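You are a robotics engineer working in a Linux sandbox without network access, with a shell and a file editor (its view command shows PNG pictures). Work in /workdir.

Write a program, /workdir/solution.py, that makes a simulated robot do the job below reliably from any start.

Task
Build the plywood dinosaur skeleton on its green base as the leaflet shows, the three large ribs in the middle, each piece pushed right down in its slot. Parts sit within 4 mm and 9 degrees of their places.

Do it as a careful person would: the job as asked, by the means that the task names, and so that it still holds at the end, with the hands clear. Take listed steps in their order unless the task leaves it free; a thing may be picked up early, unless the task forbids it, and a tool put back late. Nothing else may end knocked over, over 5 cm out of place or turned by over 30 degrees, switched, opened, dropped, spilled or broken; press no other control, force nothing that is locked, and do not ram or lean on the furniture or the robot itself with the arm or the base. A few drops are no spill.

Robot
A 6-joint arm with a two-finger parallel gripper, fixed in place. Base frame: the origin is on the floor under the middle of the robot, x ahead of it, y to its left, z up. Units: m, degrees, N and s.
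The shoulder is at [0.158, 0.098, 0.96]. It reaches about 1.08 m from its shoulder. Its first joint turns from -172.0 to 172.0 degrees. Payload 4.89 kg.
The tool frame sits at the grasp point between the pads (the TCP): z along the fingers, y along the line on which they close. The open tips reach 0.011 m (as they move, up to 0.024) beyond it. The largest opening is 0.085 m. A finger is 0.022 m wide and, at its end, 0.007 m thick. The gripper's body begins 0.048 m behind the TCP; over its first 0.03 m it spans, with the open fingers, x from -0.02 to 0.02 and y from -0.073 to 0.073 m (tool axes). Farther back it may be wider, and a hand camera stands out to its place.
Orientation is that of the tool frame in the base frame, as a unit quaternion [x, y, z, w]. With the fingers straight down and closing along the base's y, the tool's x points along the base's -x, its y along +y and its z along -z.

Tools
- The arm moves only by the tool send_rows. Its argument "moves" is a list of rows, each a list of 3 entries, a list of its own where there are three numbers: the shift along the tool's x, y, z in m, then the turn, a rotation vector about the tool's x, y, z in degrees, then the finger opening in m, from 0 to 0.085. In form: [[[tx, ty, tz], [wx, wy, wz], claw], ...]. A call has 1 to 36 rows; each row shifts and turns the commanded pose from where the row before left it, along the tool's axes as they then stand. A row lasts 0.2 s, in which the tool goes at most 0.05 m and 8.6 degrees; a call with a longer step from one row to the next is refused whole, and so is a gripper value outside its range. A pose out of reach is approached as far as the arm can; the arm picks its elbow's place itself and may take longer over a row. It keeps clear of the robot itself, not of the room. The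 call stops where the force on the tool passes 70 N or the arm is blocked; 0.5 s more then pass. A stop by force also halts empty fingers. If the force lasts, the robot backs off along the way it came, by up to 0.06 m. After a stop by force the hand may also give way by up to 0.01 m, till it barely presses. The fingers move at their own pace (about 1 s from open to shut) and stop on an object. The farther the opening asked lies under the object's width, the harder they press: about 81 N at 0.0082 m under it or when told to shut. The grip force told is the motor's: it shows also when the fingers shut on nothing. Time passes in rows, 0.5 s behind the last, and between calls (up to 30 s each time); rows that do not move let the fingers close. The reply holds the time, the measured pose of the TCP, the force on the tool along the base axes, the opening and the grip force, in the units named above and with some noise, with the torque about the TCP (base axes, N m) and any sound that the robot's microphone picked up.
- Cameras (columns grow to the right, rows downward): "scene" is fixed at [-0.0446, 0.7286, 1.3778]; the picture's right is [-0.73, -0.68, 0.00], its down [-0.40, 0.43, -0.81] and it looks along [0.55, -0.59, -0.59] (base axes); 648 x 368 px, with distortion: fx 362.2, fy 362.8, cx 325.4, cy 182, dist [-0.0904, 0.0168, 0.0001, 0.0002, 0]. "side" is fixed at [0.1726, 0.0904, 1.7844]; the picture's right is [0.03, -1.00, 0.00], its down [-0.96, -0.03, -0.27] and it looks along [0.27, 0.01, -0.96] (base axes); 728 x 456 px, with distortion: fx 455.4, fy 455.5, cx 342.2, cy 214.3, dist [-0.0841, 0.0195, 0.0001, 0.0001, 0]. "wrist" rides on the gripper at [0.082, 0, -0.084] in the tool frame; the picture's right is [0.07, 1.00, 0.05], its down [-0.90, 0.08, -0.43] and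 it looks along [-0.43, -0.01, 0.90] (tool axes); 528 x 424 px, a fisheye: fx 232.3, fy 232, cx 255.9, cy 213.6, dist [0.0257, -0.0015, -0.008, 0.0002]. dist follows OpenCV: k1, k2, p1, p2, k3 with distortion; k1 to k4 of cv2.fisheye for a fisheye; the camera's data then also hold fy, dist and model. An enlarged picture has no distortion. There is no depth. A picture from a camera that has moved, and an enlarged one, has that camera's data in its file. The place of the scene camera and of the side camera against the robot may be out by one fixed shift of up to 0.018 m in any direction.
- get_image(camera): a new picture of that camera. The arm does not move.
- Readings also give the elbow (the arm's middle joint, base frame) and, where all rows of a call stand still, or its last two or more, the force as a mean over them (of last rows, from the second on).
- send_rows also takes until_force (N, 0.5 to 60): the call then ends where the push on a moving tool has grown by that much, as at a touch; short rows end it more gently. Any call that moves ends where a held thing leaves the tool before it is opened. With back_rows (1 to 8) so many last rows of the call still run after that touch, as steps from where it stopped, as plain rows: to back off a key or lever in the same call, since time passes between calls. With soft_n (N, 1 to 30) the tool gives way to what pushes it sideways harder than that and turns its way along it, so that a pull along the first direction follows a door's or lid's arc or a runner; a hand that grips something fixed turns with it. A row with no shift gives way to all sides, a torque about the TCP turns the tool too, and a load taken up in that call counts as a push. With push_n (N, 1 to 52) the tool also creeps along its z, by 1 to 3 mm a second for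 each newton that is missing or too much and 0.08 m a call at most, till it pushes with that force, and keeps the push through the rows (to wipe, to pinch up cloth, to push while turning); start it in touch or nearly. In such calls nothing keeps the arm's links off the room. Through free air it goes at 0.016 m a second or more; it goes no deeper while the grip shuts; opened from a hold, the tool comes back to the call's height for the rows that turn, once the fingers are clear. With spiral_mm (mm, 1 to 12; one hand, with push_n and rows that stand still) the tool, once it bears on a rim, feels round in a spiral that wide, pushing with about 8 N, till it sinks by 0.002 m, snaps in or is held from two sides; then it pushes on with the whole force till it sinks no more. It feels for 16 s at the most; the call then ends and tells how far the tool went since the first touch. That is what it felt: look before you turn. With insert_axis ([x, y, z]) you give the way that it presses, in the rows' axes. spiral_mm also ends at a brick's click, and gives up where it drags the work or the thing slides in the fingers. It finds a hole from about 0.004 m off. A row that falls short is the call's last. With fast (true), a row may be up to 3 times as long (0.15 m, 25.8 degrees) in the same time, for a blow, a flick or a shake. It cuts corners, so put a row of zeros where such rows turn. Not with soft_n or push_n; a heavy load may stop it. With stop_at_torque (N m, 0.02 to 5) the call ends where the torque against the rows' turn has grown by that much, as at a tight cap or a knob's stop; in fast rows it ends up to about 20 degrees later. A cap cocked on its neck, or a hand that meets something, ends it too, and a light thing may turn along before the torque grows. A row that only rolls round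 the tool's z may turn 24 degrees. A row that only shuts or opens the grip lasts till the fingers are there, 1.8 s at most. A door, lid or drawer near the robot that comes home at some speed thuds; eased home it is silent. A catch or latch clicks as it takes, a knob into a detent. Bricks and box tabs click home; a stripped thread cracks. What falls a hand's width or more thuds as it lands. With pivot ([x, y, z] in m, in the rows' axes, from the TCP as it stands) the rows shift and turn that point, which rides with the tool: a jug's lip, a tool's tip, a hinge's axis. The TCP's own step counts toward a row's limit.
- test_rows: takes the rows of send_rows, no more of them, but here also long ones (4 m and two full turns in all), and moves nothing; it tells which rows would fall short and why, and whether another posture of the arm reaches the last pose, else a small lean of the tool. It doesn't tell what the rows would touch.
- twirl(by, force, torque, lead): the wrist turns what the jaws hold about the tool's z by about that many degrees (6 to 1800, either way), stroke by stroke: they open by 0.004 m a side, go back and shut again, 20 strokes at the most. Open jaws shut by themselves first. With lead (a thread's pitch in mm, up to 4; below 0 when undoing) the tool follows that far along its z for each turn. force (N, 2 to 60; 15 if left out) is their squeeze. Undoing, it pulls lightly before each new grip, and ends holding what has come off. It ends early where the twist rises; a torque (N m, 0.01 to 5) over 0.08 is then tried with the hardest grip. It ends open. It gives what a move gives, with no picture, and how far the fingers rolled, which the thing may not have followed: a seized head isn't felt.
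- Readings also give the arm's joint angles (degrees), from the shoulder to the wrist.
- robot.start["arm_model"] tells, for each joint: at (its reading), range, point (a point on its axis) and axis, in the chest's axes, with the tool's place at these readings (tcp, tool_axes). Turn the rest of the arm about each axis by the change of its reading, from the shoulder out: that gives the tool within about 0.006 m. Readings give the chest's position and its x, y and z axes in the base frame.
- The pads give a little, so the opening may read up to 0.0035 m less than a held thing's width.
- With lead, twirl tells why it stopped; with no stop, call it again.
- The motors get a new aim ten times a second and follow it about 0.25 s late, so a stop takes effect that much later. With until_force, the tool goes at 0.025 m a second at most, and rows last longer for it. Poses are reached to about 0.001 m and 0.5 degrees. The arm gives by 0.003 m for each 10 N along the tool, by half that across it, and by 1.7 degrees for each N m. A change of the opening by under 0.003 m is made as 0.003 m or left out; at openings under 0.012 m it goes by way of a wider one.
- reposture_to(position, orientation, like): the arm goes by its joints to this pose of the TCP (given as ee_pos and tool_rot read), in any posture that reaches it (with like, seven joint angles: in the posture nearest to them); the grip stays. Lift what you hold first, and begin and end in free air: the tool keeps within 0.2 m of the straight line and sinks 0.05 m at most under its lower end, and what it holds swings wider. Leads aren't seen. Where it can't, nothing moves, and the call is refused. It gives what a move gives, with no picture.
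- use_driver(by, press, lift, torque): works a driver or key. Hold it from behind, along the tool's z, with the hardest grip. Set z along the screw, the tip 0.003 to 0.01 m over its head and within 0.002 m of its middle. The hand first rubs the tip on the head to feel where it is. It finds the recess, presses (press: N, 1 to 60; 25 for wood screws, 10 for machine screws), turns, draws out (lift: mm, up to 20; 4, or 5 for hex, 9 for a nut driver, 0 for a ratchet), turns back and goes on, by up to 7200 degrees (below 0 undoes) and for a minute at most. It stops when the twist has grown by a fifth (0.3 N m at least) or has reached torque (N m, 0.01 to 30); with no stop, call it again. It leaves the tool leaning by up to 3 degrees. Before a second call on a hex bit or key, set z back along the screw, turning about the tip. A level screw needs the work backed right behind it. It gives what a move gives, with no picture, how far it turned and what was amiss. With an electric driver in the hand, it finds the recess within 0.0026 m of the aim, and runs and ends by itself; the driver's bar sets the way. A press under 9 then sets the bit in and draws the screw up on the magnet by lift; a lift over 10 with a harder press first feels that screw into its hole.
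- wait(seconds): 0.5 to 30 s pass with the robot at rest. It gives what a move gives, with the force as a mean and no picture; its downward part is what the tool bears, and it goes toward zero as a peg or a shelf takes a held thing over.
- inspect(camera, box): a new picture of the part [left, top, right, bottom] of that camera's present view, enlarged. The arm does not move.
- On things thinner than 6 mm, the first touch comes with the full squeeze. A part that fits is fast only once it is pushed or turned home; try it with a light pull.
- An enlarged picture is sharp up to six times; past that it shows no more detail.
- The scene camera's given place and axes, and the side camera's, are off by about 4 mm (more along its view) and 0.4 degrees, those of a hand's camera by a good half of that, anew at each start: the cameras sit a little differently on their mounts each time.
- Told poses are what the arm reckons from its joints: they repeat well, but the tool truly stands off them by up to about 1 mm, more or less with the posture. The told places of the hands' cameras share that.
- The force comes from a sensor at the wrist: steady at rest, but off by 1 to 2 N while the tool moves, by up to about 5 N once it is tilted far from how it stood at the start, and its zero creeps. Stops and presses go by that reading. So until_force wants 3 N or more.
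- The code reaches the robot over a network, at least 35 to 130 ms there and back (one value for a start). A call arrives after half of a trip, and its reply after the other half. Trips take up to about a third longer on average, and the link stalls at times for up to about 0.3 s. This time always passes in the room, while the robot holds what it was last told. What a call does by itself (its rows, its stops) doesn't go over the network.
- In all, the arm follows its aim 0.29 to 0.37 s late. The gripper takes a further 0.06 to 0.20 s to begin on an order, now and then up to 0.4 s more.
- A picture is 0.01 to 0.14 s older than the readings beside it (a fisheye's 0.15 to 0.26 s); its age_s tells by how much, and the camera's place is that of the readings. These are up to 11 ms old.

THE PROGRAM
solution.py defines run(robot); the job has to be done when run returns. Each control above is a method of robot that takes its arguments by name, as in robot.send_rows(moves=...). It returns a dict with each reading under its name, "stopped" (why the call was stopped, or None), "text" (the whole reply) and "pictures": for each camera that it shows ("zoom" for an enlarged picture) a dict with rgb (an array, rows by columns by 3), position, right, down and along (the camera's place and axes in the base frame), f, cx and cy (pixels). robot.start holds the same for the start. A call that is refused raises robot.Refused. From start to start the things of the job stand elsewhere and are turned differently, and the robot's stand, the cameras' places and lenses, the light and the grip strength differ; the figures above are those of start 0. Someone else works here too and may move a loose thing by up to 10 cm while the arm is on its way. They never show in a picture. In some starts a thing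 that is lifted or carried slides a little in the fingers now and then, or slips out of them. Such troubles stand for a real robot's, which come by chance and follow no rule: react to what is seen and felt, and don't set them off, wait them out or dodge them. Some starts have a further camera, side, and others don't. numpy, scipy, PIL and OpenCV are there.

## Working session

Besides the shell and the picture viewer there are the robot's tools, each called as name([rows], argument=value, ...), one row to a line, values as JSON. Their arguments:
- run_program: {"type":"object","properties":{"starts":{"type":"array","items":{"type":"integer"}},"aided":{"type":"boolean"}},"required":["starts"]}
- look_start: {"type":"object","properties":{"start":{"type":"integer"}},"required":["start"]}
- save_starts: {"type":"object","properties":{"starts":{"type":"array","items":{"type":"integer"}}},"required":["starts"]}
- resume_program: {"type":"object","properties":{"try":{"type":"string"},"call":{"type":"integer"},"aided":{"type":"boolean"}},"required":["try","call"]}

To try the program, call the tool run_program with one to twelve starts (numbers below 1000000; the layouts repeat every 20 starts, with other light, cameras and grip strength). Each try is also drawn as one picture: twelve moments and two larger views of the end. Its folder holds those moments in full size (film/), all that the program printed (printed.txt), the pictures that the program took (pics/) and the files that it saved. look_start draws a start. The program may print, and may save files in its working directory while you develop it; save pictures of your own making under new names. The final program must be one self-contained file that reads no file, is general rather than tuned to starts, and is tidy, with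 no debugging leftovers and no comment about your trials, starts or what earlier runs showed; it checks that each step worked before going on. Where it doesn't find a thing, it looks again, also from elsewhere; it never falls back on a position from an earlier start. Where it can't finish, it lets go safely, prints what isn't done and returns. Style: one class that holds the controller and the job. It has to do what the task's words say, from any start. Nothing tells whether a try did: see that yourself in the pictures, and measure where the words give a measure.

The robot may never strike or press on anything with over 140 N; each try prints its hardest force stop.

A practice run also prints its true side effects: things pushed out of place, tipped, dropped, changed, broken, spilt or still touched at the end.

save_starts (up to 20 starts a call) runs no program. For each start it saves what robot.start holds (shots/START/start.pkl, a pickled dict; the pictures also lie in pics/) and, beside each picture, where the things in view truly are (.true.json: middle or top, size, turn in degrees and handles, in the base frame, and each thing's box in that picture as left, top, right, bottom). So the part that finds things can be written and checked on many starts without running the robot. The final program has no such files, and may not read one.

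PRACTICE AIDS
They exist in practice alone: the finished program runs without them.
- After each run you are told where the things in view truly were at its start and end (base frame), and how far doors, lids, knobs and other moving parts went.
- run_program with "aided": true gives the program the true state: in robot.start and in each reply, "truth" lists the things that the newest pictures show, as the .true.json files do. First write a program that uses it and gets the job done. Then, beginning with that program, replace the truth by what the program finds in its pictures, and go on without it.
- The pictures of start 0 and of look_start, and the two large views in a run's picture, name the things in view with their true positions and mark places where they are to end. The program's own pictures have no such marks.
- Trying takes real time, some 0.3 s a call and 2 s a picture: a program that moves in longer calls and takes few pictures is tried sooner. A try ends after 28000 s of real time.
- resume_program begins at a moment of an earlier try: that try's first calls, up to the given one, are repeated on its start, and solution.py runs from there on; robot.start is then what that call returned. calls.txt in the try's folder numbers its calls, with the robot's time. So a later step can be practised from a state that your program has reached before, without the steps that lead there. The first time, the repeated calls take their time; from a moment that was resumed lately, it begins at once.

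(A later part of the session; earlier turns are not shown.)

```bash
cd /workdir && cat src/a_head.py src/b_kit.py src/c_vision.py
```

```text
"""Builds the plywood dinosaur skeleton on its green base, in the leaflet's order.

Every piece of the kit is a flat outline with a thickness. These outlines are fitted to the
edges in the hand camera's pictures: in the holder before a piece is gripped, in the fingers
before it is put in, and in the skeleton afterwards.
"""
from contextlib import suppress
from itertools import islice, product
from types import SimpleNamespace

import cv2
import numpy as np
from scipy import fft, ndimage
from scipy.spatial import cKDTree
from scipy.spatial.transform import Rotation

MM = 0.001
DEG = np.pi / 180
UP = np.array([0.0, 0.0, 1.0])
CUBE = np.array(list(product((False, True), repeat=3)))
OPEN = 0.085
APPROACH = 0.035
MOST_LEAN = 57 * DEG

# How far a fit may move a thing: mm along x, y, z, then degrees about them.
ON_TABLE = (2, 2, 0.1, 0.02, 0.02, 1)
IN_HOLDER = (1, 1, 0.2, 1, 1, 1)
IN_SLOT = (0.5, 0.5, 3, 2, 2, 1)

# Where a slot is felt for, in mm along and across the piece from where it is seen.
PROBES = ((0, 0), (0, 0), (0, 1.2), (0, -1.2), (1.5, 0), (-1.5, 0), (0, 2.4), (0, -2.4),
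          (2, 1.2), (2, -1.2), (-2, 1.2), (-2, -1.2), (4, 0), (-4, 0))

# The kit's drawing in mm, as pairs x, z. Its true size is measured by the camera.
# Symmetrical pieces are given by their right half.
HALF_OUTLINES = {
    "small leg frame": """0,77 13,75 21,57.5 22,23.3 15,15.3 15,11 20,11 20,2 21.6,0 32.5,0
        34.2,2.3 34.2,11 40,11 40,15.4 32.3,24.3 38.2,54.7 34.2,83.2 21.2,103.2 12.6,109 5.2,109
        3.25,106 3.25,95""",
    "large leg frame": """0,88.1 21.8,86 30,62.5 30.8,23.3 26.6,15.5 26.6,11 30.8,11 30.8,2.3 32.5,0
        43.5,0 45,2.2 45,11 51,11 51,15.4 45.1,24.2 51,60.5 47,94.2 32,114.1 12,120 5.2,120
        3.25,117 3.25,106""",
    "large rib": """3.25,62 3.25,51 5.2,48 10.7,48 12.9,57.8 24.8,54 30,38.5 30,19.6 24,0 32,0
        40,18.5 40,43.3 28.8,65 7,80 7,94 4,97""",
    "small rib": """3.25,42 3.25,31 5.2,28 10.8,28 12.9,37.5 19.3,33.8 21.1,26.2 21.1,13.6 14.3,0
        23,0 31,12.8 31,29.7 22.4,45 7,60 7,74 4,77""",
    "tail bone": "3.25,14 3.25,3 5.2,0 12,0 13.1,8.1 21,14 21,20 9,26 6,41.1 3.1,44",
    "neck frill": """3.25,14 3.25,3 5.2,0 22,0 36,12 45.7,25 41,34.7 43.7,45.7 35.8,52.7 34.2,63.6
        24.4,66.7 19,76 8.6,74.3 0,80""",
    "horn piece": "9.5,11 9.5,3 11.6,0 17.8,0 20,17.2 24,34.8 22,57 19,57 14,35.2 8,22",
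}
OUTLINES = {
    "skull": """-44,0 44,0 38,17.2 27,27 23.1,46.2 20,46.2 15,31 6.2,34.3 -0.8,45.1 -4,45.4
        -5.75,43 -5.75,36 -12.25,36 -12.25,43 -14,45.8 -36,47 -44,40""",
    "backbone": """-190,4 -188,0 -166,6 -147.5,14 -136.5,14 -124,26 -112.5,26 -100,35 -88,35
        -71.2,45 -69.25,48 -69.25,59 -62.75,59 -62.75,48 -60.8,45 -49.5,49 -38.5,49 -22,50 5.5,49
        16.5,46 27.5,46 38.5,41 49.5,41 60.8,34 62.75,37 62.75,48 69.25,48 69.25,37 71.2,34
        86.5,26 97.5,26 104,20 122,13 172,20 188,32 140,32 140,53 122,53 122,32 104,32 102,52
        97.2,54 95.25,51 95.25,40 88.75,40 88.75,51 86.8,54 71.5,62 60.5,62 49.2,69 47.25,66
        47.25,55 40.75,55 40.75,66 38.8,69 27.2,74 25.25,71 25.25,60 18.75,60 18.75,71 16.8,74
        5.2,77 3.25,74 3.25,63 -3.25,63 -3.25,74 -5.2,77 -16.8,78 -18.75,75 -18.75,64 -25.25,64
        -25.25,75 -27.2,78 -38.8,77 -40.75,74 -40.75,63 -47.25,63 -47.25,74 -49.2,77 -60.5,73
        -71.5,73 -88.8,63 -90.75,60 -90.75,49 -97.25,49 -97.25,60 -99.2,63 -112.8,50 -114.75,47
        -114.75,38 -121.25,38 -121.25,47 -123.2,50 -136.8,38 -138.75,35 -138.75,26 -145.25,26
        -145.25,35 -147.2,38 -168,20""",
}

BASE = (250, 120, 16)
PLY, SKULL_THICKNESS = 6, 18.5

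# How the kit is laid out: boxes of each holder (size, place, tint), then its pieces (kind, place).
HOLDERS = {
    "rib holder": (
        [((200, 230, 16), (0, 0, 0), "black")],
        [("large rib", (-48, 30, 6)), ("large rib", (48, 30, 6)), ("large rib", (0, 90, 6)),
         ("small rib", (-48, -30, 6)), ("small rib", (48, -30, 6)), ("tail bone", (-66, -90, 6)),
         ("tail bone", (0, -90, 6)), ("tail bone", (66, -90, 6))]),
    "leg holder": (
        [((200, 230, 16), (0, 0, 0), "black")],
        [("small leg frame", (0, 30, 6)), ("large leg frame", (0, 90, 6)),
         ("neck frill", (0, -30, 6)), ("horn piece", (62, -90, 6))]),
    "backbone holder": (
        [((180, 56, 8), (0, 0, 0), "wood"), ((6, 36, 75), (66, 0, 8), "wood"),
         ((6, 36, 75), (-66, 0, 8), "wood")],
        [("backbone", (0, 0, 12))]),
    "table": ([], [("skull", (0, 0, 0))]),
}

# The leaflet's steps: the piece, its x and z on the base, and its turn in degrees.
STEPS = (
    ("small leg frame", 66, 5, 90),
    ("large leg frame", -66, 5, 90),
    ("backbone", 0, 52, 0),
    ("large rib", 22, 50, 90),
    ("large rib", 0, 53, 90),
    ("large rib", -22, 54, 90),
    ("small rib", 44, 65, 90),
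    ("small rib", -44, 73, 90),
    ("tail bone", -94, 87, 90),
    ("tail bone", -118, 76, 90),
    ("tail bone", -142, 64, 90),
    ("neck frill", 92, 78, 90),
    ("skull", 149.8, 84, 0),
    ("horn piece", 140.8, 109, 90),
)

# For each piece: x, z of the finger tips on it, its width if it is taken by its edges and not
# by its faces, and how far it slides from the first possible touch down into its seat.
GRIPS = {
    "small leg frame": ((0, 83), None, 11),
    "large leg frame": ((0, 94), None, 11),
    "backbone": ((0, 51), None, 28),
    "large rib": ((0, 81.5), 14, 28),
    "small rib": ((0, 61.5), 14, 28),
    "tail bone": ((0, 12.5), 42, 28),
    "neck frill": ((0, 54), None, 28),
    "skull": ((-18, 15), None, 21),
    "horn piece": ((0, 26), 48, 22),
}

# The leaflet's stand seen from its side, in widths of the leaflet.
LEAFLET = ((0, 0), (0.47, 0), (0.31, 0.64))

def frame(position=(0, 0, 0), yaw=0.0):
    """An upright pose, as a 4 x 4 matrix."""
    (x, y, z), cos, sin = position, np.cos(yaw), np.sin(yaw)
    return np.array([[cos, -sin, 0, x], [sin, cos, 0, y], [0, 0, 1, z], [0, 0, 0, 1]])


def nudge(step):
    """The pose for a shift followed by a rotation vector."""
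    pose = np.eye(4)
    pose[:3, :3] = cv2.Rodrigues(np.array(step[3:6], float))[0]
    pose[:3, 3] = step[:3]
    return pose


def shifted(pose, shift):
    return frame(shift) @ pose


def about(point, step):
    """A nudge that turns about the given point."""
    return frame(point) @ nudge(step) @ frame(-np.asarray(point))


def transform(pose, points):
    return np.asarray(points) @ pose[:3, :3].T + pose[:3, 3]


def transform_each(poses, points):
    return points @ poses[:, :3, :3].transpose(0, 2, 1) + poses[:, None, :3, 3]


def nudges(point, steps):
    """A pose for each of many steps, all turning about the given point."""
    poses = np.tile(np.eye(4), (len(steps), 1, 1))
    poses[:, :3, :3] = Rotation.from_rotvec(steps[:, 3:]).as_matrix()
    poses[:, :3, 3] = steps[:, :3] + point - poses[:, :3, :3] @ point
    return poses


def axes_at(position, x, z):
    pose = frame(position)
    pose[:3, :3] = np.array([x, np.cross(z, x), z]).T
    return pose


def inverse(pose):
    return np.linalg.inv(pose)


def yaw_of(pose):
    return np.arctan2(pose[1, 0], pose[0, 0])


def turn_between(first, second):
    """The rotation vector from one pose to another, in the first one's axes."""
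    return Rotation.from_matrix(first[:3, :3].T @ second[:3, :3]).as_rotvec()


def length(vectors):
    return np.linalg.norm(vectors, axis=-1)


def unit(vectors):
    return vectors / np.maximum(length(vectors), 1e-12)[..., None]


def grid(*axes):
    return np.stack(np.meshgrid(*axes, indexing="ij"), -1)


def outline_of(kind):
    text = HALF_OUTLINES.get(kind) or OUTLINES[kind]
    points = np.array([pair.split(",") for pair in text.split()], float)
    if kind in HALF_OUTLINES:
        points = np.vstack([points, points[points[:, 0] > 0][::-1] * [-1, 1]])
    return points


def prism(outline, thickness, pose, tint=None):
    """A body with an anticlockwise outline in its x, z plane and a thickness along its y."""
    count = len(outline)
    corners = np.insert(outline, 1, 0, axis=1)
    following = np.roll(corners, -1, axis=0)
    rims = unit(np.cross([0, 1, 0], following - corners))
    face = np.tile([0.0, 1.0, 0.0], (count, 1))
    half = face * thickness / 2
    body = SimpleNamespace(
        outline=outline, thickness=thickness, pose=pose, tint=tint,
        low=(corners - half).min(0), high=(corners + half).max(0),
        middle=(corners.min(0) + corners.max(0)) / 2,
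        starts=np.vstack([corners + half, corners - half, corners - half]),
        ends=np.vstack([following + half, following - half, corners + half]),
        first_faces=np.vstack([face, -face, np.roll(rims, 1, axis=0)]),
        second_faces=np.vstack([rims, rims, rims]))
    if tint:
        body.skin = skin(body, {"wood": 3, "white": 12}.get(tint, 6) * MM)
    return body


def block(size, pose, tint=None):
    """A box that stands on its origin."""
    x, y, z = size
    return prism(np.array([[-x / 2, 0], [x / 2, 0], [x / 2, z], [-x / 2, z]]), y, pose, tint)


def posed(body, pose):
    return SimpleNamespace(**{**vars(body), "pose": pose})


def inside(outline, points):
    """Which points of the plane lie within an outline."""
    a, b = outline, np.roll(outline, -1, axis=0)
    x, z = points[:, :1], points[:, 1:]
    spans = (a[:, 1] > z) != (b[:, 1] > z)
    slope = (b[:, 0] - a[:, 0]) / np.where(a[:, 1] == b[:, 1], 1, b[:, 1] - a[:, 1])
    return (spans & (x < a[:, 0] + (z - a[:, 1]) * slope)).sum(1) % 2 == 1


def cross2(a, b):
    return a[..., 0] * b[..., 1] - a[..., 1] * b[..., 0]


def blocked(starts, ends, bodies):
    """Which of the straight lines from starts to ends pass through one of the bodies."""
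    hit = np.zeros(len(starts), bool)
    for body in bodies:
        back = inverse(body.pose)
        origin = transform(back, starts)
        way = transform(back, ends) - origin + 1e-12
        low, high = (body.low - origin) / way, (body.high - origin) / way
        enter = np.maximum(np.minimum(low, high).max(1), 0)
        leave = np.minimum(np.maximum(low, high).min(1), 1)
        near = np.flatnonzero((enter < leave) & ~hit)
        if body.outline is None:
            hit[near] = True
        elif len(near):
            first = (origin + way * enter[:, None])[near, ::2]
            span = (way * (leave - enter)[:, None])[near, None, ::2]
            sides = np.roll(body.outline, -1, axis=0) - body.outline
            gap = body.outline - first[:, None]
            divisor = cross2(span, sides) + 1e-30
            s, t = cross2(gap, sides) / divisor, cross2(gap, span) / divisor
            crossing = ((s > 0) & (s < 1) & (t > 0) & (t < 1)).any(1)
            hit[near] = crossing | inside(body.outline, first)
    return hit


def view_of(picture, correction=np.eye(4), screens=(), paper=0.0):
    """A picture with its lens, its pose, the bodies that hide a part of it, and its tints."""
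    pose = np.eye(4)
    axes = np.array([picture["right"], picture["down"], picture["along"]]).T
    pose[:3, :3] = Rotation.from_matrix(axes).as_matrix()
    pose[:3, 3] = picture["position"]
    rgb = cv2.GaussianBlur(np.asarray(picture["rgb"], np.float32), (0, 0), 0.7)
    red, green, blue = np.moveaxis(np.log(rgb + 10), 2, 0)
    light = (red + green + blue) / 3
    warmth = red - 0.35 * green - 0.65 * blue - paper
    return SimpleNamespace(
        rgb=rgb, pose=pose @ correction, screens=list(screens),
        tints={"wood": warmth, "white": light, "black": warmth - light,
               "green": np.minimum(green - (red + blue) / 2, 2 * (green - red))},
        focal=np.array([picture["f"], picture.get("fy", picture["f"])]),
        centre=np.array([picture["cx"], picture["cy"]]) - 0.5,
        size=np.array(rgb.shape[1::-1]),
        dist=picture.get("dist"), fisheye=picture.get("model") == "fisheye")


def project(view, points, pose=None):
    """Pixels of points, seen from the view's own pose or from another one."""
    local = transform(inverse(view.pose if pose is None else pose), points)
    flat, depth, k = local[..., :2], local[..., 2:], view.dist
    if view.fisheye:
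        radius = length(flat)[..., None] + 1e-12
        angle = np.minimum(np.arctan2(radius, depth), 1.5)
        flat = flat / radius * angle * np.polyval([k[3], k[2], k[1], k[0], 1], angle ** 2)
    else:
        flat = flat / np.maximum(depth, 1e-3)
        if k is not None:
            square = np.minimum((flat ** 2).sum(-1, keepdims=True), 2)
            flat = flat * np.polyval([k[4], k[1], k[0], 1], square)
    return flat * view.focal + view.centre


def rays_of(view, pixels):
    """The directions in which the view sees these pixels."""
    flat = (np.reshape(pixels, (-1, 1, 2)) - view.centre) / view.focal
    undistort = cv2.fisheye.undistortPoints if view.fisheye else cv2.undistortPoints
    local = np.insert(undistort(flat, np.eye(3), view.dist)[:, 0], 2, 1, axis=1)
    return unit(local) @ view.pose[:3, :3].T


def in_picture(view, pixels, margin=2):
    within = ((pixels > margin) & (pixels < view.size - 1 - margin)).all(-1)
    if view.fisheye:
        within &= length(pixels - view.centre) < 0.48 * view.size[0] - margin
    return within


def sample(image, pixels):
    """The image's values at any array of pixels."""
    flat = np.asarray(pixels, np.float32).reshape(-1, 2)
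    padded = np.pad(flat, ((0, 1024 - len(flat) % 1024), (0, 0))).reshape(-1, 1024, 2)
    values = cv2.remap(image, padded, None, cv2.INTER_LINEAR, borderMode=cv2.BORDER_REPLICATE)
    channels = image.shape[2:]
    return values.reshape(-1, *channels)[:len(flat)].reshape(pixels.shape[:-1] + channels)


def pixels_per_metre(view, body):
    middle = transform(body.pose, body.middle)
    return view.focal[0] / length(middle - view.pose[:3, 3])


def edge_points(view, body, bodies, spacing=5):
    """Points on the edges of a body that the view shows, with outward normals in the picture."""
    eye = view.pose[:3, 3]
    scale = pixels_per_metre(view, body)
    counts = np.maximum(length(body.ends - body.starts) * scale / spacing, 1).astype(int)
    edge = np.repeat(np.arange(len(counts)), counts)
    share = (np.arange(len(edge)) - (np.cumsum(counts) - counts)[edge] + 1) / (counts[edge] + 1)
    along = (body.ends - body.starts)[edge]
    local = body.starts[edge] + share[:, None] * along
    first, second = body.first_faces[edge], body.second_faces[edge]
    sight = unit(transform(inverse(body.pose), eye) - local)
    facing = np.array([(first * sight).sum(1), (second * sight).sum(1)]) > 0
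    outer = facing[0] != facing[1]
    keep = outer | (facing[0] & ((first * second).sum(1) < np.cos(14 * DEG)))
    local, along, outer = local[keep], unit(along[keep]), outer[keep]
    outward = unit(first + second)[keep]
    points = transform(body.pose, local)
    beside = transform(body.pose, local + 0.1 * MM * outward)
    pixels = project(view, points)
    stretch = project(view, transform(body.pose, local + 0.1 * MM * along)) - pixels
    normals = unit(stretch)[:, ::-1] * [1, -1]
    normals *= np.where((normals * (project(view, beside) - pixels)).sum(1) < 0, -1, 1)[:, None]
    seen = in_picture(view, pixels, 4) & (length(stretch) > 0.02 * MM * scale)
    seen[seen] = ~blocked(beside[seen], eye, bodies + view.screens)
    alike = [other for other in bodies if other.tint == body.tint]
    clear = outer & seen
    clear[clear] = ~blocked(beside[clear], 2 * beside[clear] - eye, alike)
    return SimpleNamespace(local=local[seen], pixels=pixels[seen], normals=normals[seen],
                           clear=clear[seen], scale=scale)


def find_edges(image, pixels, normals, reach, least):
    """How far along each normal the image has an edge, and whether it has one at all.

    In an image of one channel, only an edge at which the value falls counts.
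    """
    reach = int(np.ceil(reach))
    steps = np.arange(-reach - 2, reach + 3)
    line = pixels[:, None] + steps[:, None] * normals[:, None]
    across = normals[:, None, ::-1] * [1.3, -1.3]
    profile = sum(sample(image, line + side * across) for side in (-1, 0, 1)) / 3
    slope = profile[:, :-2] - profile[:, 2:]
    if image.ndim == 3:
        slope = length(slope)
    before, here, after = slope[:, :-2], slope[:, 1:-1], slope[:, 2:]
    peaks = (here >= before) & (here > after) & (here > least)
    merit = peaks * np.sqrt(np.abs(here)) * np.exp(-(steps[2:-2] / reach) ** 2)
    best = np.arange(len(pixels)), merit.argmax(1)
    bend = np.minimum(before[best] - 2 * here[best] + after[best], -1e-6)
    found = peaks[best]
    return found * (best[1] - reach + 0.5 * (before[best] - after[best]) / bend), found


def match_edges(view, body, bodies, reach):
    """Pairs points on a body's edges with edges in the picture.

    From afar only the outer edges are used, by the body's colour; close by, all of them.
    """
    edges = edge_points(view, body, bodies)
    pixels, normals = edges.pixels, edges.normals
    span = max(reach * edges.scale, 2)
    if reach > 0.9 * MM:
        offsets, found = find_edges(view.tints[body.tint], pixels, normals, span, 0.07)
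        found &= edges.clear
    else:
        offsets, found = find_edges(view.rgb, pixels, normals, span, 7)
        a, b = cKDTree(pixels).query_pairs(5, output_type="ndarray").T
        gap = np.abs(((pixels[a] - pixels[b]) * normals[a]).sum(1))
        crowded = (np.abs((normals[a] * normals[b]).sum(1)) > 0.9) & (gap > 0.7) & (gap < 3.5)
        found[a[crowded]] = found[b[crowded]] = False
    targets = pixels + offsets[:, None] * normals
    return edges.local[found], targets[found], normals[found], span


def fit(views, bodies, place, spread, others=(), reaches=(4, 2, 1, 0.6, 0.4)):
    """Least squares fit of bodies to the edges in the views.

    place(x) gives the poses of the bodies and of the cameras, spread tells how far from zero
    each x may be, and reaches how far (mm) edges are sought in each round.
    """
    spread = np.asarray(spread, float)
    x = np.zeros(len(spread))
    for reach in reaches:
        poses, cameras = place(x * spread)
        now = [posed(body, pose) for body, pose in zip(bodies, poses)]
        matches = [(i, j, *match_edges(posed(view, cameras[i]), body, now + list(others),
                                       reach * MM))
                   for i, view in enumerate(views) for j, body in enumerate(now)]

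        def misses(x):
            poses, cameras = place(x * spread)
            return np.concatenate([
                ((project(views[i], transform(poses[j], local), cameras[i]) - targets)
                 * normals).sum(1) for i, j, local, targets, normals, _ in matches])

        spans = np.concatenate([np.full(len(match[2]), match[5]) for match in matches])
        miss = misses(x)
        slopes = np.array([(misses(x + 1e-3 * step) - miss) / 1e-3 for step in np.eye(len(x))]).T
        for tighten in (0.7, 0.5, 0.35, 0.25, 0.2, 0.15):
            width = np.maximum(spans * tighten, 0.5)
            weighted = slopes.T / (1 + (miss / width) ** 2) ** 2
            x = x - np.linalg.solve(weighted @ slopes + np.eye(len(x)), weighted @ miss + x)
            miss = misses(x)
    return x * spread


def agreement(views, bodies, others=(), doubt=10):
    """The share of the bodies' outer edges that the views show where the poses put them.

    It tends to a half where there are fewer edge points to check than doubt.
    """
    hits = []
    for view in views:
        for body in bodies:
            edges = edge_points(view, body, [*bodies, *others])
            span = 0.6 * MM * edges.scale + 1
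            offsets, found = find_edges(view.tints[body.tint], edges.pixels, edges.normals,
                                        span, 0.06)
            hits.extend((found & (np.abs(offsets) < span))[edges.clear])
    return (np.sum(hits) + doubt / 2) / (len(hits) + doubt)


def green_patches(view):
    """Green things taken for the base, the likeliest first: the pose that its size suggests."""
    red, green, blue = np.moveaxis(np.log(cv2.GaussianBlur(view.rgb, (0, 0), 1) + 10), 2, 0)
    greenness = np.minimum(green - red - np.median(green - red) + 0.1,
                           green - blue - np.median(green - blue))
    mask = cv2.morphologyEx((greenness > 0.25).astype(np.uint8), cv2.MORPH_OPEN, np.ones((3, 3)))
    labels, count = ndimage.label(mask)
    merits = ndimage.sum(greenness ** 2, labels, np.arange(1, count + 1))
    poses = []
    for index in np.argsort(-merits)[:3]:
        hull = cv2.convexHull(np.argwhere(labels == index + 1)[:, ::-1].astype(np.float32))
        rays = rays_of(view, hull)
        if len(hull) > 3 and rays[:, 2].max() < -0.1:
            (x, y), (a, b), angle = cv2.minAreaRect(np.float32(rays[:, :2] / -rays[:, 2:]))
            drop = np.sqrt(BASE[0] * BASE[1] / (a * b)) * MM
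            poses.append(frame(view.pose[:3, 3] + drop * np.array([x, y, -1]),
                               (angle + 90 * (b > a)) * DEG))
    return poses


def meeting_point(lines):
    """The point nearest to lines that are each given by two points."""
    across = [np.eye(3) - np.outer(unit(b - a), unit(b - a)) for a, b in lines]
    return np.linalg.solve(sum(across), sum(m @ a for m, (a, _) in zip(across, lines)))


def corners_of(body, margin=0.0):
    return transform(body.pose, np.where(CUBE, body.high + margin, body.low - margin))


def lowest(bodies):
    return min(corners_of(body)[:, 2].min() for body in bodies)


def middle_of(body):
    return transform(body.pose, body.middle)


def is_near(body, pose, distance, angle):
    return (length(middle_of(body) - transform(pose, body.middle)) < distance
            and length(turn_between(body.pose, pose)) < angle)


def tip_reach(opening):
    """How far the finger tips stand out beyond the TCP."""
    return np.interp(opening, [0, 0.02, 0.04, 0.06, 0.085], [23.7, 23.4, 21.7, 18.3, 11]) * MM


def boxes_at(pose, spans, margin=0.0):
    """Boxes that are given by their spans in mm along the axes of a pose."""
    return [SimpleNamespace(pose=pose, low=box[:, 0], high=box[:, 1], outline=None)
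            for box in np.array(spans) * MM + [-margin, margin]]


def hand_boxes(tool, opening, margin=0.0):
    """Boxes around the fingers, the gripper and, last, its camera."""
    tip, inner = tip_reach(opening) / MM, opening / 2 / MM
    finger = [((-11, 11), (inner, inner + 7.5), (tip - 38, tip)),
              ((-8, 8), (inner + 7, inner + 14), (tip - 38, tip - 6)),
              ((-14, 14), (inner, inner + 31), (tip - 58, tip - 36)),
              ((-20, 20), (4, min(inner + 62, 73)), (-95, tip - 52))]
    other_finger = [(x, (-y[1], -y[0]), z) for x, y, z in finger]
    body = [((-20, 20), (-40, 40), (-80, -48)), ((-42, 42), (-44, 44), (-310, -76)),
            ((-60, -40), (-25, 25), (-125, -78)), ((42, 110), (-20, 20), (-130, -74))]
    return boxes_at(tool, finger + other_finger + body, margin)
```

```bash
cd /workdir && cat src/d_search.py src/e_grips.py
```

```text
def covered(view, bodies, stride=3):
    """The mask of the pixels behind which one of the bodies lies."""
    pixels = grid(np.arange(1, view.size[1], stride), np.arange(1, view.size[0], stride))[..., ::-1]
    eye = view.pose[:3, 3]
    hit = blocked(eye + 2 * rays_of(view, pixels), eye, bodies).reshape(pixels.shape[:2])
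    return cv2.resize(hit.astype(np.float32), tuple(view.size)) > 0


def paper_tint(views):
    """The warmth of the brightest pixels that are not washed out, which show the leaflet."""
    light, warmth = (np.concatenate([view.tints[tint][view.rgb.max(-1) < 248] for view in views])
                     for tint in ("white", "wood"))
    return np.median(warmth[light > np.percentile(light, 98)])


def likeness(view, tint):
    """From 0 to 1, how much each pixel looks like plywood or like the green base."""
    green = np.clip((view.tints["green"] - 0.2) / 0.1, 0, 1)
    if tint == "green":
        return green
    return np.clip((view.tints["wood"] - 0.03) / 0.12, 0, 1) * (1 - green)


def carve(views, masks, points):
    """For each point, how well the masks of all views that see it agree that it is filled."""
    doubt, count = np.zeros(points.shape[:-1], np.float32), 0
    for view, mask in zip(views, masks):
        pixels = project(view, points)
        values = sample(np.where(covered(view, view.screens), np.nan, mask), pixels)
        seen = in_picture(view, pixels, 6) & ~np.isnan(values)
        doubt += np.where(seen, 1 - values, 0)
        count = count + seen
    return np.exp(-6 * doubt / np.maximum(count, 1)) * (count >= 2)


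def filling(body, pitch):
    """Points that fill a body, in its own axes."""
    axes = [np.linspace(low, high, 2 * max(round((high - low) / pitch), 1) + 1)[1::2]
            for low, high in zip(body.low, body.high)]
    points = grid(*axes).reshape(-1, 3)
    return points[inside(body.outline, points[:, ::2])]


def upright_places(wood, points, bodies, count=4):
    """The upright poses at which a group of bodies best covers a carved grid of points."""
    pitch = length(points[1, 0, 0] - points[0, 0, 0])
    heights = points[0, 0, :, 2]
    filled = np.vstack([transform(body.pose, filling(body, 2 * MM)) for body in bodies])
    level = np.abs(filled[:, 2:] - heights).argmin(1)
    keep = np.abs(filled[:, 2] - heights[level]) <= 1.1 * MM
    filled, level = filled[keep], level[keep]
    contrast = (ndimage.gaussian_filter(wood, (0.7, 0.7, 0))
                - 0.6 * ndimage.gaussian_filter(wood, (5, 5, 0)))
    spectrum = fft.rfft2(contrast, axes=(0, 1))
    heading = np.arctan2(*(points[1, 0, 0] - points[0, 0, 0])[1::-1])
    results = []
    for yaw in np.arange(0, 360, 3) * DEG:
        cells = np.round(transform(frame(yaw=yaw), filled)[:, :2] / pitch).astype(int)
        pattern = np.zeros_like(contrast)
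        np.add.at(pattern, (cells[:, 0], cells[:, 1], level), 1 / len(cells))
        merit = fft.irfft2((spectrum * fft.rfft2(pattern, axes=(0, 1)).conj()).sum(2),
                           wood.shape[:2])
        cell = np.unravel_index(merit.argmax(), merit.shape)
        results.append((merit[cell], frame([*points[cell][0, :2], 0], heading + yaw)))
    poses = []
    for _, pose in sorted(results, key=lambda result: -result[0]):
        if all(length(pose[:3, 3] - other[:3, 3]) > 0.03
               or length(turn_between(pose, other)) > 25 * DEG for other in poses):
            poses.append(pose)
    return poses[:count]


def fit_together(views, bodies, spread, others=(), reaches=(4, 2, 1, 0.6, 0.4)):
    """The rigid motion that brings a group of bodies onto their edges in the views."""
    middle = np.mean([transform(body.pose, body.middle) for body in bodies], axis=0)

    def place(x):
        return [about(middle, x) @ body.pose for body in bodies], [view.pose for view in views]

    spread = np.array(spread) * np.repeat([MM, DEG], 3)
    return about(middle, fit(views, bodies, place, spread, others, reaches))


def find_leaflet(views, site):
    """A wedge for the leaflet, whose foot is the longest pale edge on the table beyond the site."""
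    pitch = 4 * MM
    floor = grid(np.arange(0.04, 0.36, pitch), np.arange(-0.42, 0.42, pitch), [0])[:, :, 0]
    images = [np.dstack([np.log(view.rgb[..., 0] + 10), view.tints["wood"]])
              + np.where(covered(view, view.screens), np.nan, 0)[..., None] for view in views]
    best = (0, None)
    for yaw in np.arange(-36, 37) * DEG:
        pose = site @ frame(yaw=yaw)
        total, count = 0, 1e-6
        for view, image in zip(views, images):
            pixels = project(view, transform(pose, floor))
            values = sample(image, pixels)
            rise = (values[3:] - values[:-3]).min(-1)
            seen = in_picture(view, pixels)[3:] & ~np.isnan(rise)
            total, count = total + np.where(seen, np.clip(rise, 0, 0.16) - 0.09, 0), count + seen
        run = np.cumsum(total / count, axis=1)
        gain = run - np.minimum.accumulate(run, axis=1)
        row, last = np.unravel_index(gain.argmax(), gain.shape)
        first = run[row, :last + 1].argmin()
        if gain[row, last] > best[0]:
            width = (last - first) * pitch
            foot = frame((floor[row + 1, first] + floor[row + 2, last]) / 2)
            best = (gain[row, last], prism(np.array(LEAFLET) * width, width, pose @ foot, "white"))
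    return best[1]


def skin(body, pitch):
    """Points on the surface of a body, in its own axes."""
    sides = np.roll(body.outline, -1, axis=0)
    rim = np.vstack([np.linspace(a, b, int(length(b - a) / pitch) + 1, endpoint=False)
                     for a, b in zip(body.outline, sides)])
    face = np.unique(filling(body, pitch)[:, ::2], axis=0)
    layers = np.linspace(body.low[1], body.high[1], int(body.thickness / pitch) + 2)
    return np.vstack([np.insert(rim, 1, y, axis=1) for y in layers]
                     + [np.insert(face, 1, y, axis=1) for y in layers[[0, -1]]])


def distances(body, points):
    """How far points lie outside a body's bounding box; below zero within it."""
    local = transform(inverse(body.pose), points)
    beyond = np.maximum(body.low - local, local - body.high)
    return length(np.maximum(beyond, 0)) + np.minimum(beyond.max(-1), 0)


def best_upright(views, group, marks, solid, points, others):
    """The best pose of a group as drawn, sought by its marks in a carved grid, and its merit."""
    def placed(bodies, pose):
        return [posed(body, pose @ body.drawn) for body in bodies]

    results = []
    for found in upright_places(solid, points, placed(marks, np.eye(4))):
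        near = sorted(views, key=lambda view: length((view.pose - found)[:2, 3]))[:5]
        for pose in (found, found @ frame(yaw=np.pi)):
            pose = fit_together(near, placed(group, pose), (5, 5, 0.1, 0.01, 0.01, 3), others,
                                (9, 6, 3, 1.5)) @ pose
            merit = agreement(near, placed(group, pose), others, doubt=100)
            results.append((merit, pose))
        if max(merit for merit, _ in results) > 0.8:
            break
    dbg('   upright', group[0].kind, np.array([r[0] for r in results]))
    return max(results, key=lambda result: result[0])


def evidence(view, bodies):
    """For each pixel: 1 for wood that the bodies do not explain, -1 for no wood, else 0."""
    def near(bodies):
        return ndimage.binary_dilation(covered(view, bodies), iterations=2)

    wood = likeness(view, "wood")
    news = (~near([body for body in bodies if body.tint == "wood"])
            * (1 - 0.5 * near([body for body in bodies if body.tint == "white"])))
    return np.float32((wood - 1 + wood * news) * ~near(view.screens))


def stray_wood(views, bodies, centre):
    """Clouds of points, in wood that is none of the bodies, around a point on the table."""
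    span = np.arange(-0.26, 0.26, 4 * MM)
    points = centre + grid(span, span, np.arange(3, 190, 4) * MM)
    masks = [evidence(view, bodies) for view in views]
    solid = carve(views, [cv2.dilate(np.minimum(mask + 1, 1), None) for mask in masks], points) > 0.5
    news = sum(sample(mask, project(view, points[solid])) for view, mask in zip(views, masks))
    paper = [posed(body, shifted(body.pose, 0.02 * UP)) for body in bodies if body.tint == "white"]
    solid[solid] = (news > 0.4 * len(views)) & ~blocked(points[solid], points[solid], bodies + paper)
    labels, count = ndimage.label(ndimage.binary_dilation(solid, iterations=2))
    clouds = [points[solid][labels[solid] == label + 1] for label in range(count)]
    return sorted((cloud for cloud in clouds if len(cloud) > 20),
                  key=lambda cloud: length(cloud - centre).min() / 0.05
                  - np.log(min(len(cloud), 200)))


def best_pose(views, piece, cloud, others):
    """The best pose of a piece that lies in any way within a cloud of points, and its merit."""
    masks = [cv2.GaussianBlur(evidence(view, others), (0, 0), 2) for view in views]
    random = np.random.default_rng(0)
    points = random.permutation(filling(piece, 2 * MM))[:220]
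    middle = points.mean(0)
    levers = np.sqrt(points.var(0).sum() - points.var(0))

    def merits(poses):
        total, world = 0, transform_each(poses, points)
        for view, mask in zip(views, masks):
            facing = np.abs(poses[:, :3, 1] @ unit(cloud.mean(0) - view.pose[:3, 3]))
            pixels = project(view, world)
            total += (sample(mask, pixels) * in_picture(view, pixels)).mean(1) * (facing + 0.35)
        return total

    turns = Rotation.from_quat(random.normal(size=(4000, 4))).as_rotvec()
    places = (random.choice(cloud, len(turns)) + 2 * cloud.mean(0)) / 3
    poses = np.vstack([[piece.pose], nudges(middle, np.hstack([places - middle, turns]))])
    scores = merits(poses)
    for count, rounds, stride in ((1000, 5, 7), (300, 14, 4), (100, 30, 2), (40, 40, 1)):
        order = np.argsort(-scores)[:count]
        poses, scores = poses[order], scores[order]
        for _ in range(rounds):
            steps = random.normal(0, stride * MM, (count, 6)) / [1, 1, 1, *levers]
            trials = poses @ nudges(middle, steps * (random.random((count, 6)) < 0.6))
            trial_scores = merits(trials)
            better = trial_scores > scores
            poses[better], scores[better] = trials[better], trial_scores[better]

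    results, tried = [], []
    for pose in poses[np.argsort(-scores)]:
        world = transform(pose, points)
        if len(tried) < 12 and all(tree.query(world)[0].max() > 6 * MM for tree in tried):
            tried.append(cKDTree(transform(pose, filling(piece, 2 * MM))))
            pose = fit_together(views, [posed(piece, pose)], (5, 5, 5, 8, 8, 8), others,
                                (5, 3, 2, 1, 0.8, 0.5)) @ pose
            results.append((agreement(views, [posed(piece, pose)], others, doubt=60), pose))
            if results[-1][0] > 0.9:
                break
    dbg('   poses', piece.kind, scores.max(), np.array([r[0] for r in results]))
    return max(results, key=lambda result: result[0])


def rolled(angle):
    return nudge([0, 0, 0, angle * DEG, 0, 0])


STANDING, LYING = [rolled(0)], [rolled(90), rolled(-90)]


def tipping(piece):
    """Attitudes on the edge that a piece now has lowest, from which it sinks onto a face."""
    x, _, z = piece.pose[2, :3]
    return [rolled(angle) @ nudge([0, 0, 0, 0, np.arctan2(-x, z), 0]) for angle in (45, -45)]


def grip_on(point, across, width, along, pad, flaw=0.0):
    """A grip that puts a point of a piece at pad: so far beside and behind the tips' middle."""
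    pose = axes_at(point, np.cross(across, along), along)
    return SimpleNamespace(pose=pose @ frame([-pad[0], 0, pad[1] - tip_reach(width)]),
                           point=point, width=width, opening=min(width + 9 * MM, OPEN),
                           by_faces=bool(across[1]), flaw=flaw)


def usual_grips(piece, mm):
    """The two grips from above on a piece."""
    (x, z), span, _ = GRIPS[piece.kind]
    across, width = (np.eye(3)[0], span * mm) if span else (np.eye(3)[1], piece.thickness)
    return [grip_on(np.array([x, 0, z + 8]) * mm, side * across, width, -UP, (0, 8 * mm))
            for side in (1, -1)]


def rim_contacts(piece):
    """Where a pad can touch the rim of a piece: points, normals, and how unsure the touch is."""
    corners = np.insert(piece.outline, 1, 0, axis=1)
    following = np.roll(corners, -1, axis=0)
    normals = unit(np.cross([0, 1, 0], following - corners))
    found = []
    for a, b, normal, before in zip(corners, following, normals, np.roll(normals, 1, axis=0)):
        for point in np.linspace(a, b, 2 * int(length(b - a) / (2 * MM)) + 1)[2:-2]:
            found.append((point, normal, 2 * MM / min(length(point - a), length(point - b))))
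        bend = np.arctan2(np.cross(normal, before)[1], normal @ before)
        for angle in np.arange(4 * DEG, bend, 8 * DEG):
            found.append((a, transform(nudge([0, 0, 0, 0, angle, 0]), normal), 1.5 + bend))
    return [np.array(column) for column in zip(*found)]


def pinches(piece):
    """Where two fingers can hold a piece: middle, direction, width, and how unsure the hold is."""
    flat = np.unique(filling(piece, 9 * MM)[:, ::2], axis=0)
    for offset in np.array([[1, 1], [1, -1], [-1, 1], [-1, -1]]) * 2.5 * MM:
        flat = flat[inside(piece.outline, flat + offset)]
    found = [(np.insert(point, 1, 0), np.eye(3)[1], piece.thickness, 0.0) for point in flat]

    points, normals, doubts = rim_contacts(piece)
    a, b = np.triu_indices(len(points), 1)
    chords, across = points[b] - points[a], unit(normals[b] - normals[a])
    widths = (chords * across).sum(1)
    askew = np.arcsin(np.minimum(length(normals[a] + normals[b]) / 2, 1))
    offset = length(np.cross(chords, across)) / (0.6 * MM + 0.03 * np.abs(widths))
    flaws = askew / (3 * DEG) + offset + doubts[a] + doubts[b]
    good = np.flatnonzero((offset < 1) & (askew < 13 * DEG) & (widths > 5 * MM)
                          & (widths < OPEN - 7 * MM))
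    taken = np.zeros((0, 2, 3))
    for i in good[np.argsort(flaws[good])]:
        ends = points[[a[i], b[i]]]
        if (length(taken - ends).max(1) > 4.5 * MM).all():
            taken = np.vstack([taken, [ends]])
            found.append((ends.mean(0), across[i] * [1, 0, 1], widths[i], flaws[i]))
    return found


def other_grips(piece):
    """All grips on a piece, from any side, with their flaws."""
    grips = []
    centre = filling(piece, 3 * MM).mean(0)
    for point, across, width, doubt in pinches(piece):
        first = UP if across[1] else np.eye(3)[1]
        for angle, side in product(np.arange(0, 360, 15 if across[1] else 9) * DEG, (1, -1)):
            along = first * np.cos(angle) + np.cross(across, first) * np.sin(angle)
            leading = np.sign(np.cross(side * across, along) @ first * (along @ first))
            for rank, (x, z) in enumerate(((0, 9), (6, 5), (0, 2.5), (9, 2))):
                flaw = rank + doubt + length(point - centre) / 0.03
                grips.append(grip_on(point, side * across, width, along,
                                     (leading * x * MM, z * MM), flaw))
    return grips


def touches(piece):
    """Ways to set the shut finger tips on top of a piece, the best first."""
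    own = transform(piece.pose, piece.skin)
    _, spaced = np.unique(np.round(own / (7 * MM)), axis=0, return_index=True)
    found = []
    for top in own[spaced][~blocked(own[spaced] + MM * UP, own[spaced] + UP, [piece])]:
        for yaw, lean in product(range(0, 360, 30), (0, 25, 50)):
            tool = (frame(top, yaw * DEG) @ nudge([0, 0, 0, 0, (180 - lean) * DEG, 0])
                    @ frame([-10 * MM * bool(lean), 0, -tip_reach(0)]))
            if not any(in_the_way(own - 2.5 * MM * UP, hand_boxes(tool, 0), UP)):
                found.append(SimpleNamespace(
                    pose=inverse(piece.pose) @ tool, width=0.0, opening=0.0, point=transform(inverse(piece.pose), top),
                    flaw=lean / 25 + length((top - own.mean(0))[:2]) / 0.015))
    return sorted(found, key=lambda touch: touch.flaw)


def in_the_way(points, boxes, *shifts):
    """How many points each of the boxes meets as it goes through a row of shifts."""
    stations = np.cumsum([np.zeros(3), *shifts], axis=0)
    for box in boxes:
        swept = (corners_of(box)[:, None] + stations).reshape(-1, 3)
        near = points
        for axis, (low, high) in enumerate(zip(swept.min(0), swept.max(0))):
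            near = near[(near[:, axis] > low) & (near[:, axis] < high)]
        yield len(near) and np.any([blocked(near - a, near - b, [box])
                                    for a, b in zip(stations, stations[1:])], axis=0).sum()


def widened(points, margin):
    """The points, and copies of them that lie so far to four sides."""
    sides = np.array([[0, 0, 0], [1, 0, 0], [-1, 0, 0], [0, 1, 0], [0, -1, 0]])
    return (points[:, None] + sides * margin).reshape(-1, 3)


def can_hold(piece, grip, floor):
    """Whether the hand gets to a grip on a piece without meeting the piece or the floor."""
    tool = piece.pose @ grip.pose
    own, back = transform(piece.pose, piece.skin), -APPROACH * tool[:3, 2]
    if lowest(hand_boxes(tool, grip.width)) < min(floor, own[:, 2].min()) - 0.7 * MM:
        return False
    return not (any(in_the_way(own, hand_boxes(tool, grip.width + 2.5 * MM), back))
                or any(in_the_way(own, hand_boxes(tool, grip.opening, 1.2 * MM), back, UP)))


def centred(in_hand, grip):
    """A piece's pose in the tool's axes once the fingers have drawn it into their middle."""
    pad = transform(in_hand, grip.point)
    turn = np.cross((in_hand @ grip.pose)[:3, 1], [0, 1, 0])
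    return about(pad, [0, -pad[1], 0, *turn]) @ in_hand


def pose_between_pads(view, piece, tool, grip, others):
    """The pose of a held piece after the slide between the pads that best suits its edges."""
    in_hand = inverse(tool) @ piece.pose
    pad = transform(in_hand, grip.point)
    lever = length(piece.skin - grip.point).max()

    def fitted(start, spread, reaches):
        def place(x):
            return [tool @ about(pad, x) @ start], [view.pose]

        spread = np.array(spread) * np.repeat([MM, DEG], 3)
        (pose,), _ = place(fit([view], [piece], place, spread, others, reaches))
        return agreement([view], [posed(piece, pose)], others), pose

    down = unit(UP @ tool[:3, :3] * [-1, 0, -1])
    slides = grid(np.arange(-1.5, 11, 0.5), [-0.6, 0, 0.6], np.arange(-12, 13)).reshape(-1, 3)
    steps = np.hstack([slides[:, :2] @ [down, np.cross(down, [0, 1, 0])],
                       slides[:, 2:] * [0, 0.6 / lever, 0]]) * MM
    poses = nudges(pad, steps) @ in_hand
    edges = edge_points(view, piece, [piece], spacing=3)
    pixels = project(view, transform_each(tool @ poses, edges.local))
    image = np.log(view.rgb + 10)
    rise = sample(image, pixels + 1.2 * edges.normals) - sample(image, pixels - 1.2 * edges.normals)
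    telling = (pixels * edges.normals).sum(-1).std(0) > 0.4 * MM * edges.scale
    merit = np.tanh(length(rise) / 0.15)[:, telling].sum(1) / (telling.sum() + 10)
    play = 0.1 if grip.by_faces else 1
    best = fitted(poses[np.argmax(merit - np.abs(slides) @ [0.004, 0.04, 0.008])],
                  (0.3, 0.3, 0.5, play, 0.5 * MM / lever / DEG, play), (0.9, 0.6, 0.4))
    dbg('   held', best[0])

    # A piece that is held by its edges may also have tipped in its own plane.
    if not grip.by_faces and best[0] < 0.7:
        for tilt, rise in product((0, -7, 7), (0, -4, 4)):
            tipped = fitted(about(pad, [0, 0, rise * MM, tilt * DEG, 0, 0]) @ in_hand,
                            (0.2, 1, 3, 5, 3, 1), (4, 2, 1, 0.6, 0.4))
            if tipped[0] > max(best[0] + 0.1, 0.75):
                best = tipped
                dbg('   TIPPED', best[0])
    return best[1]
```

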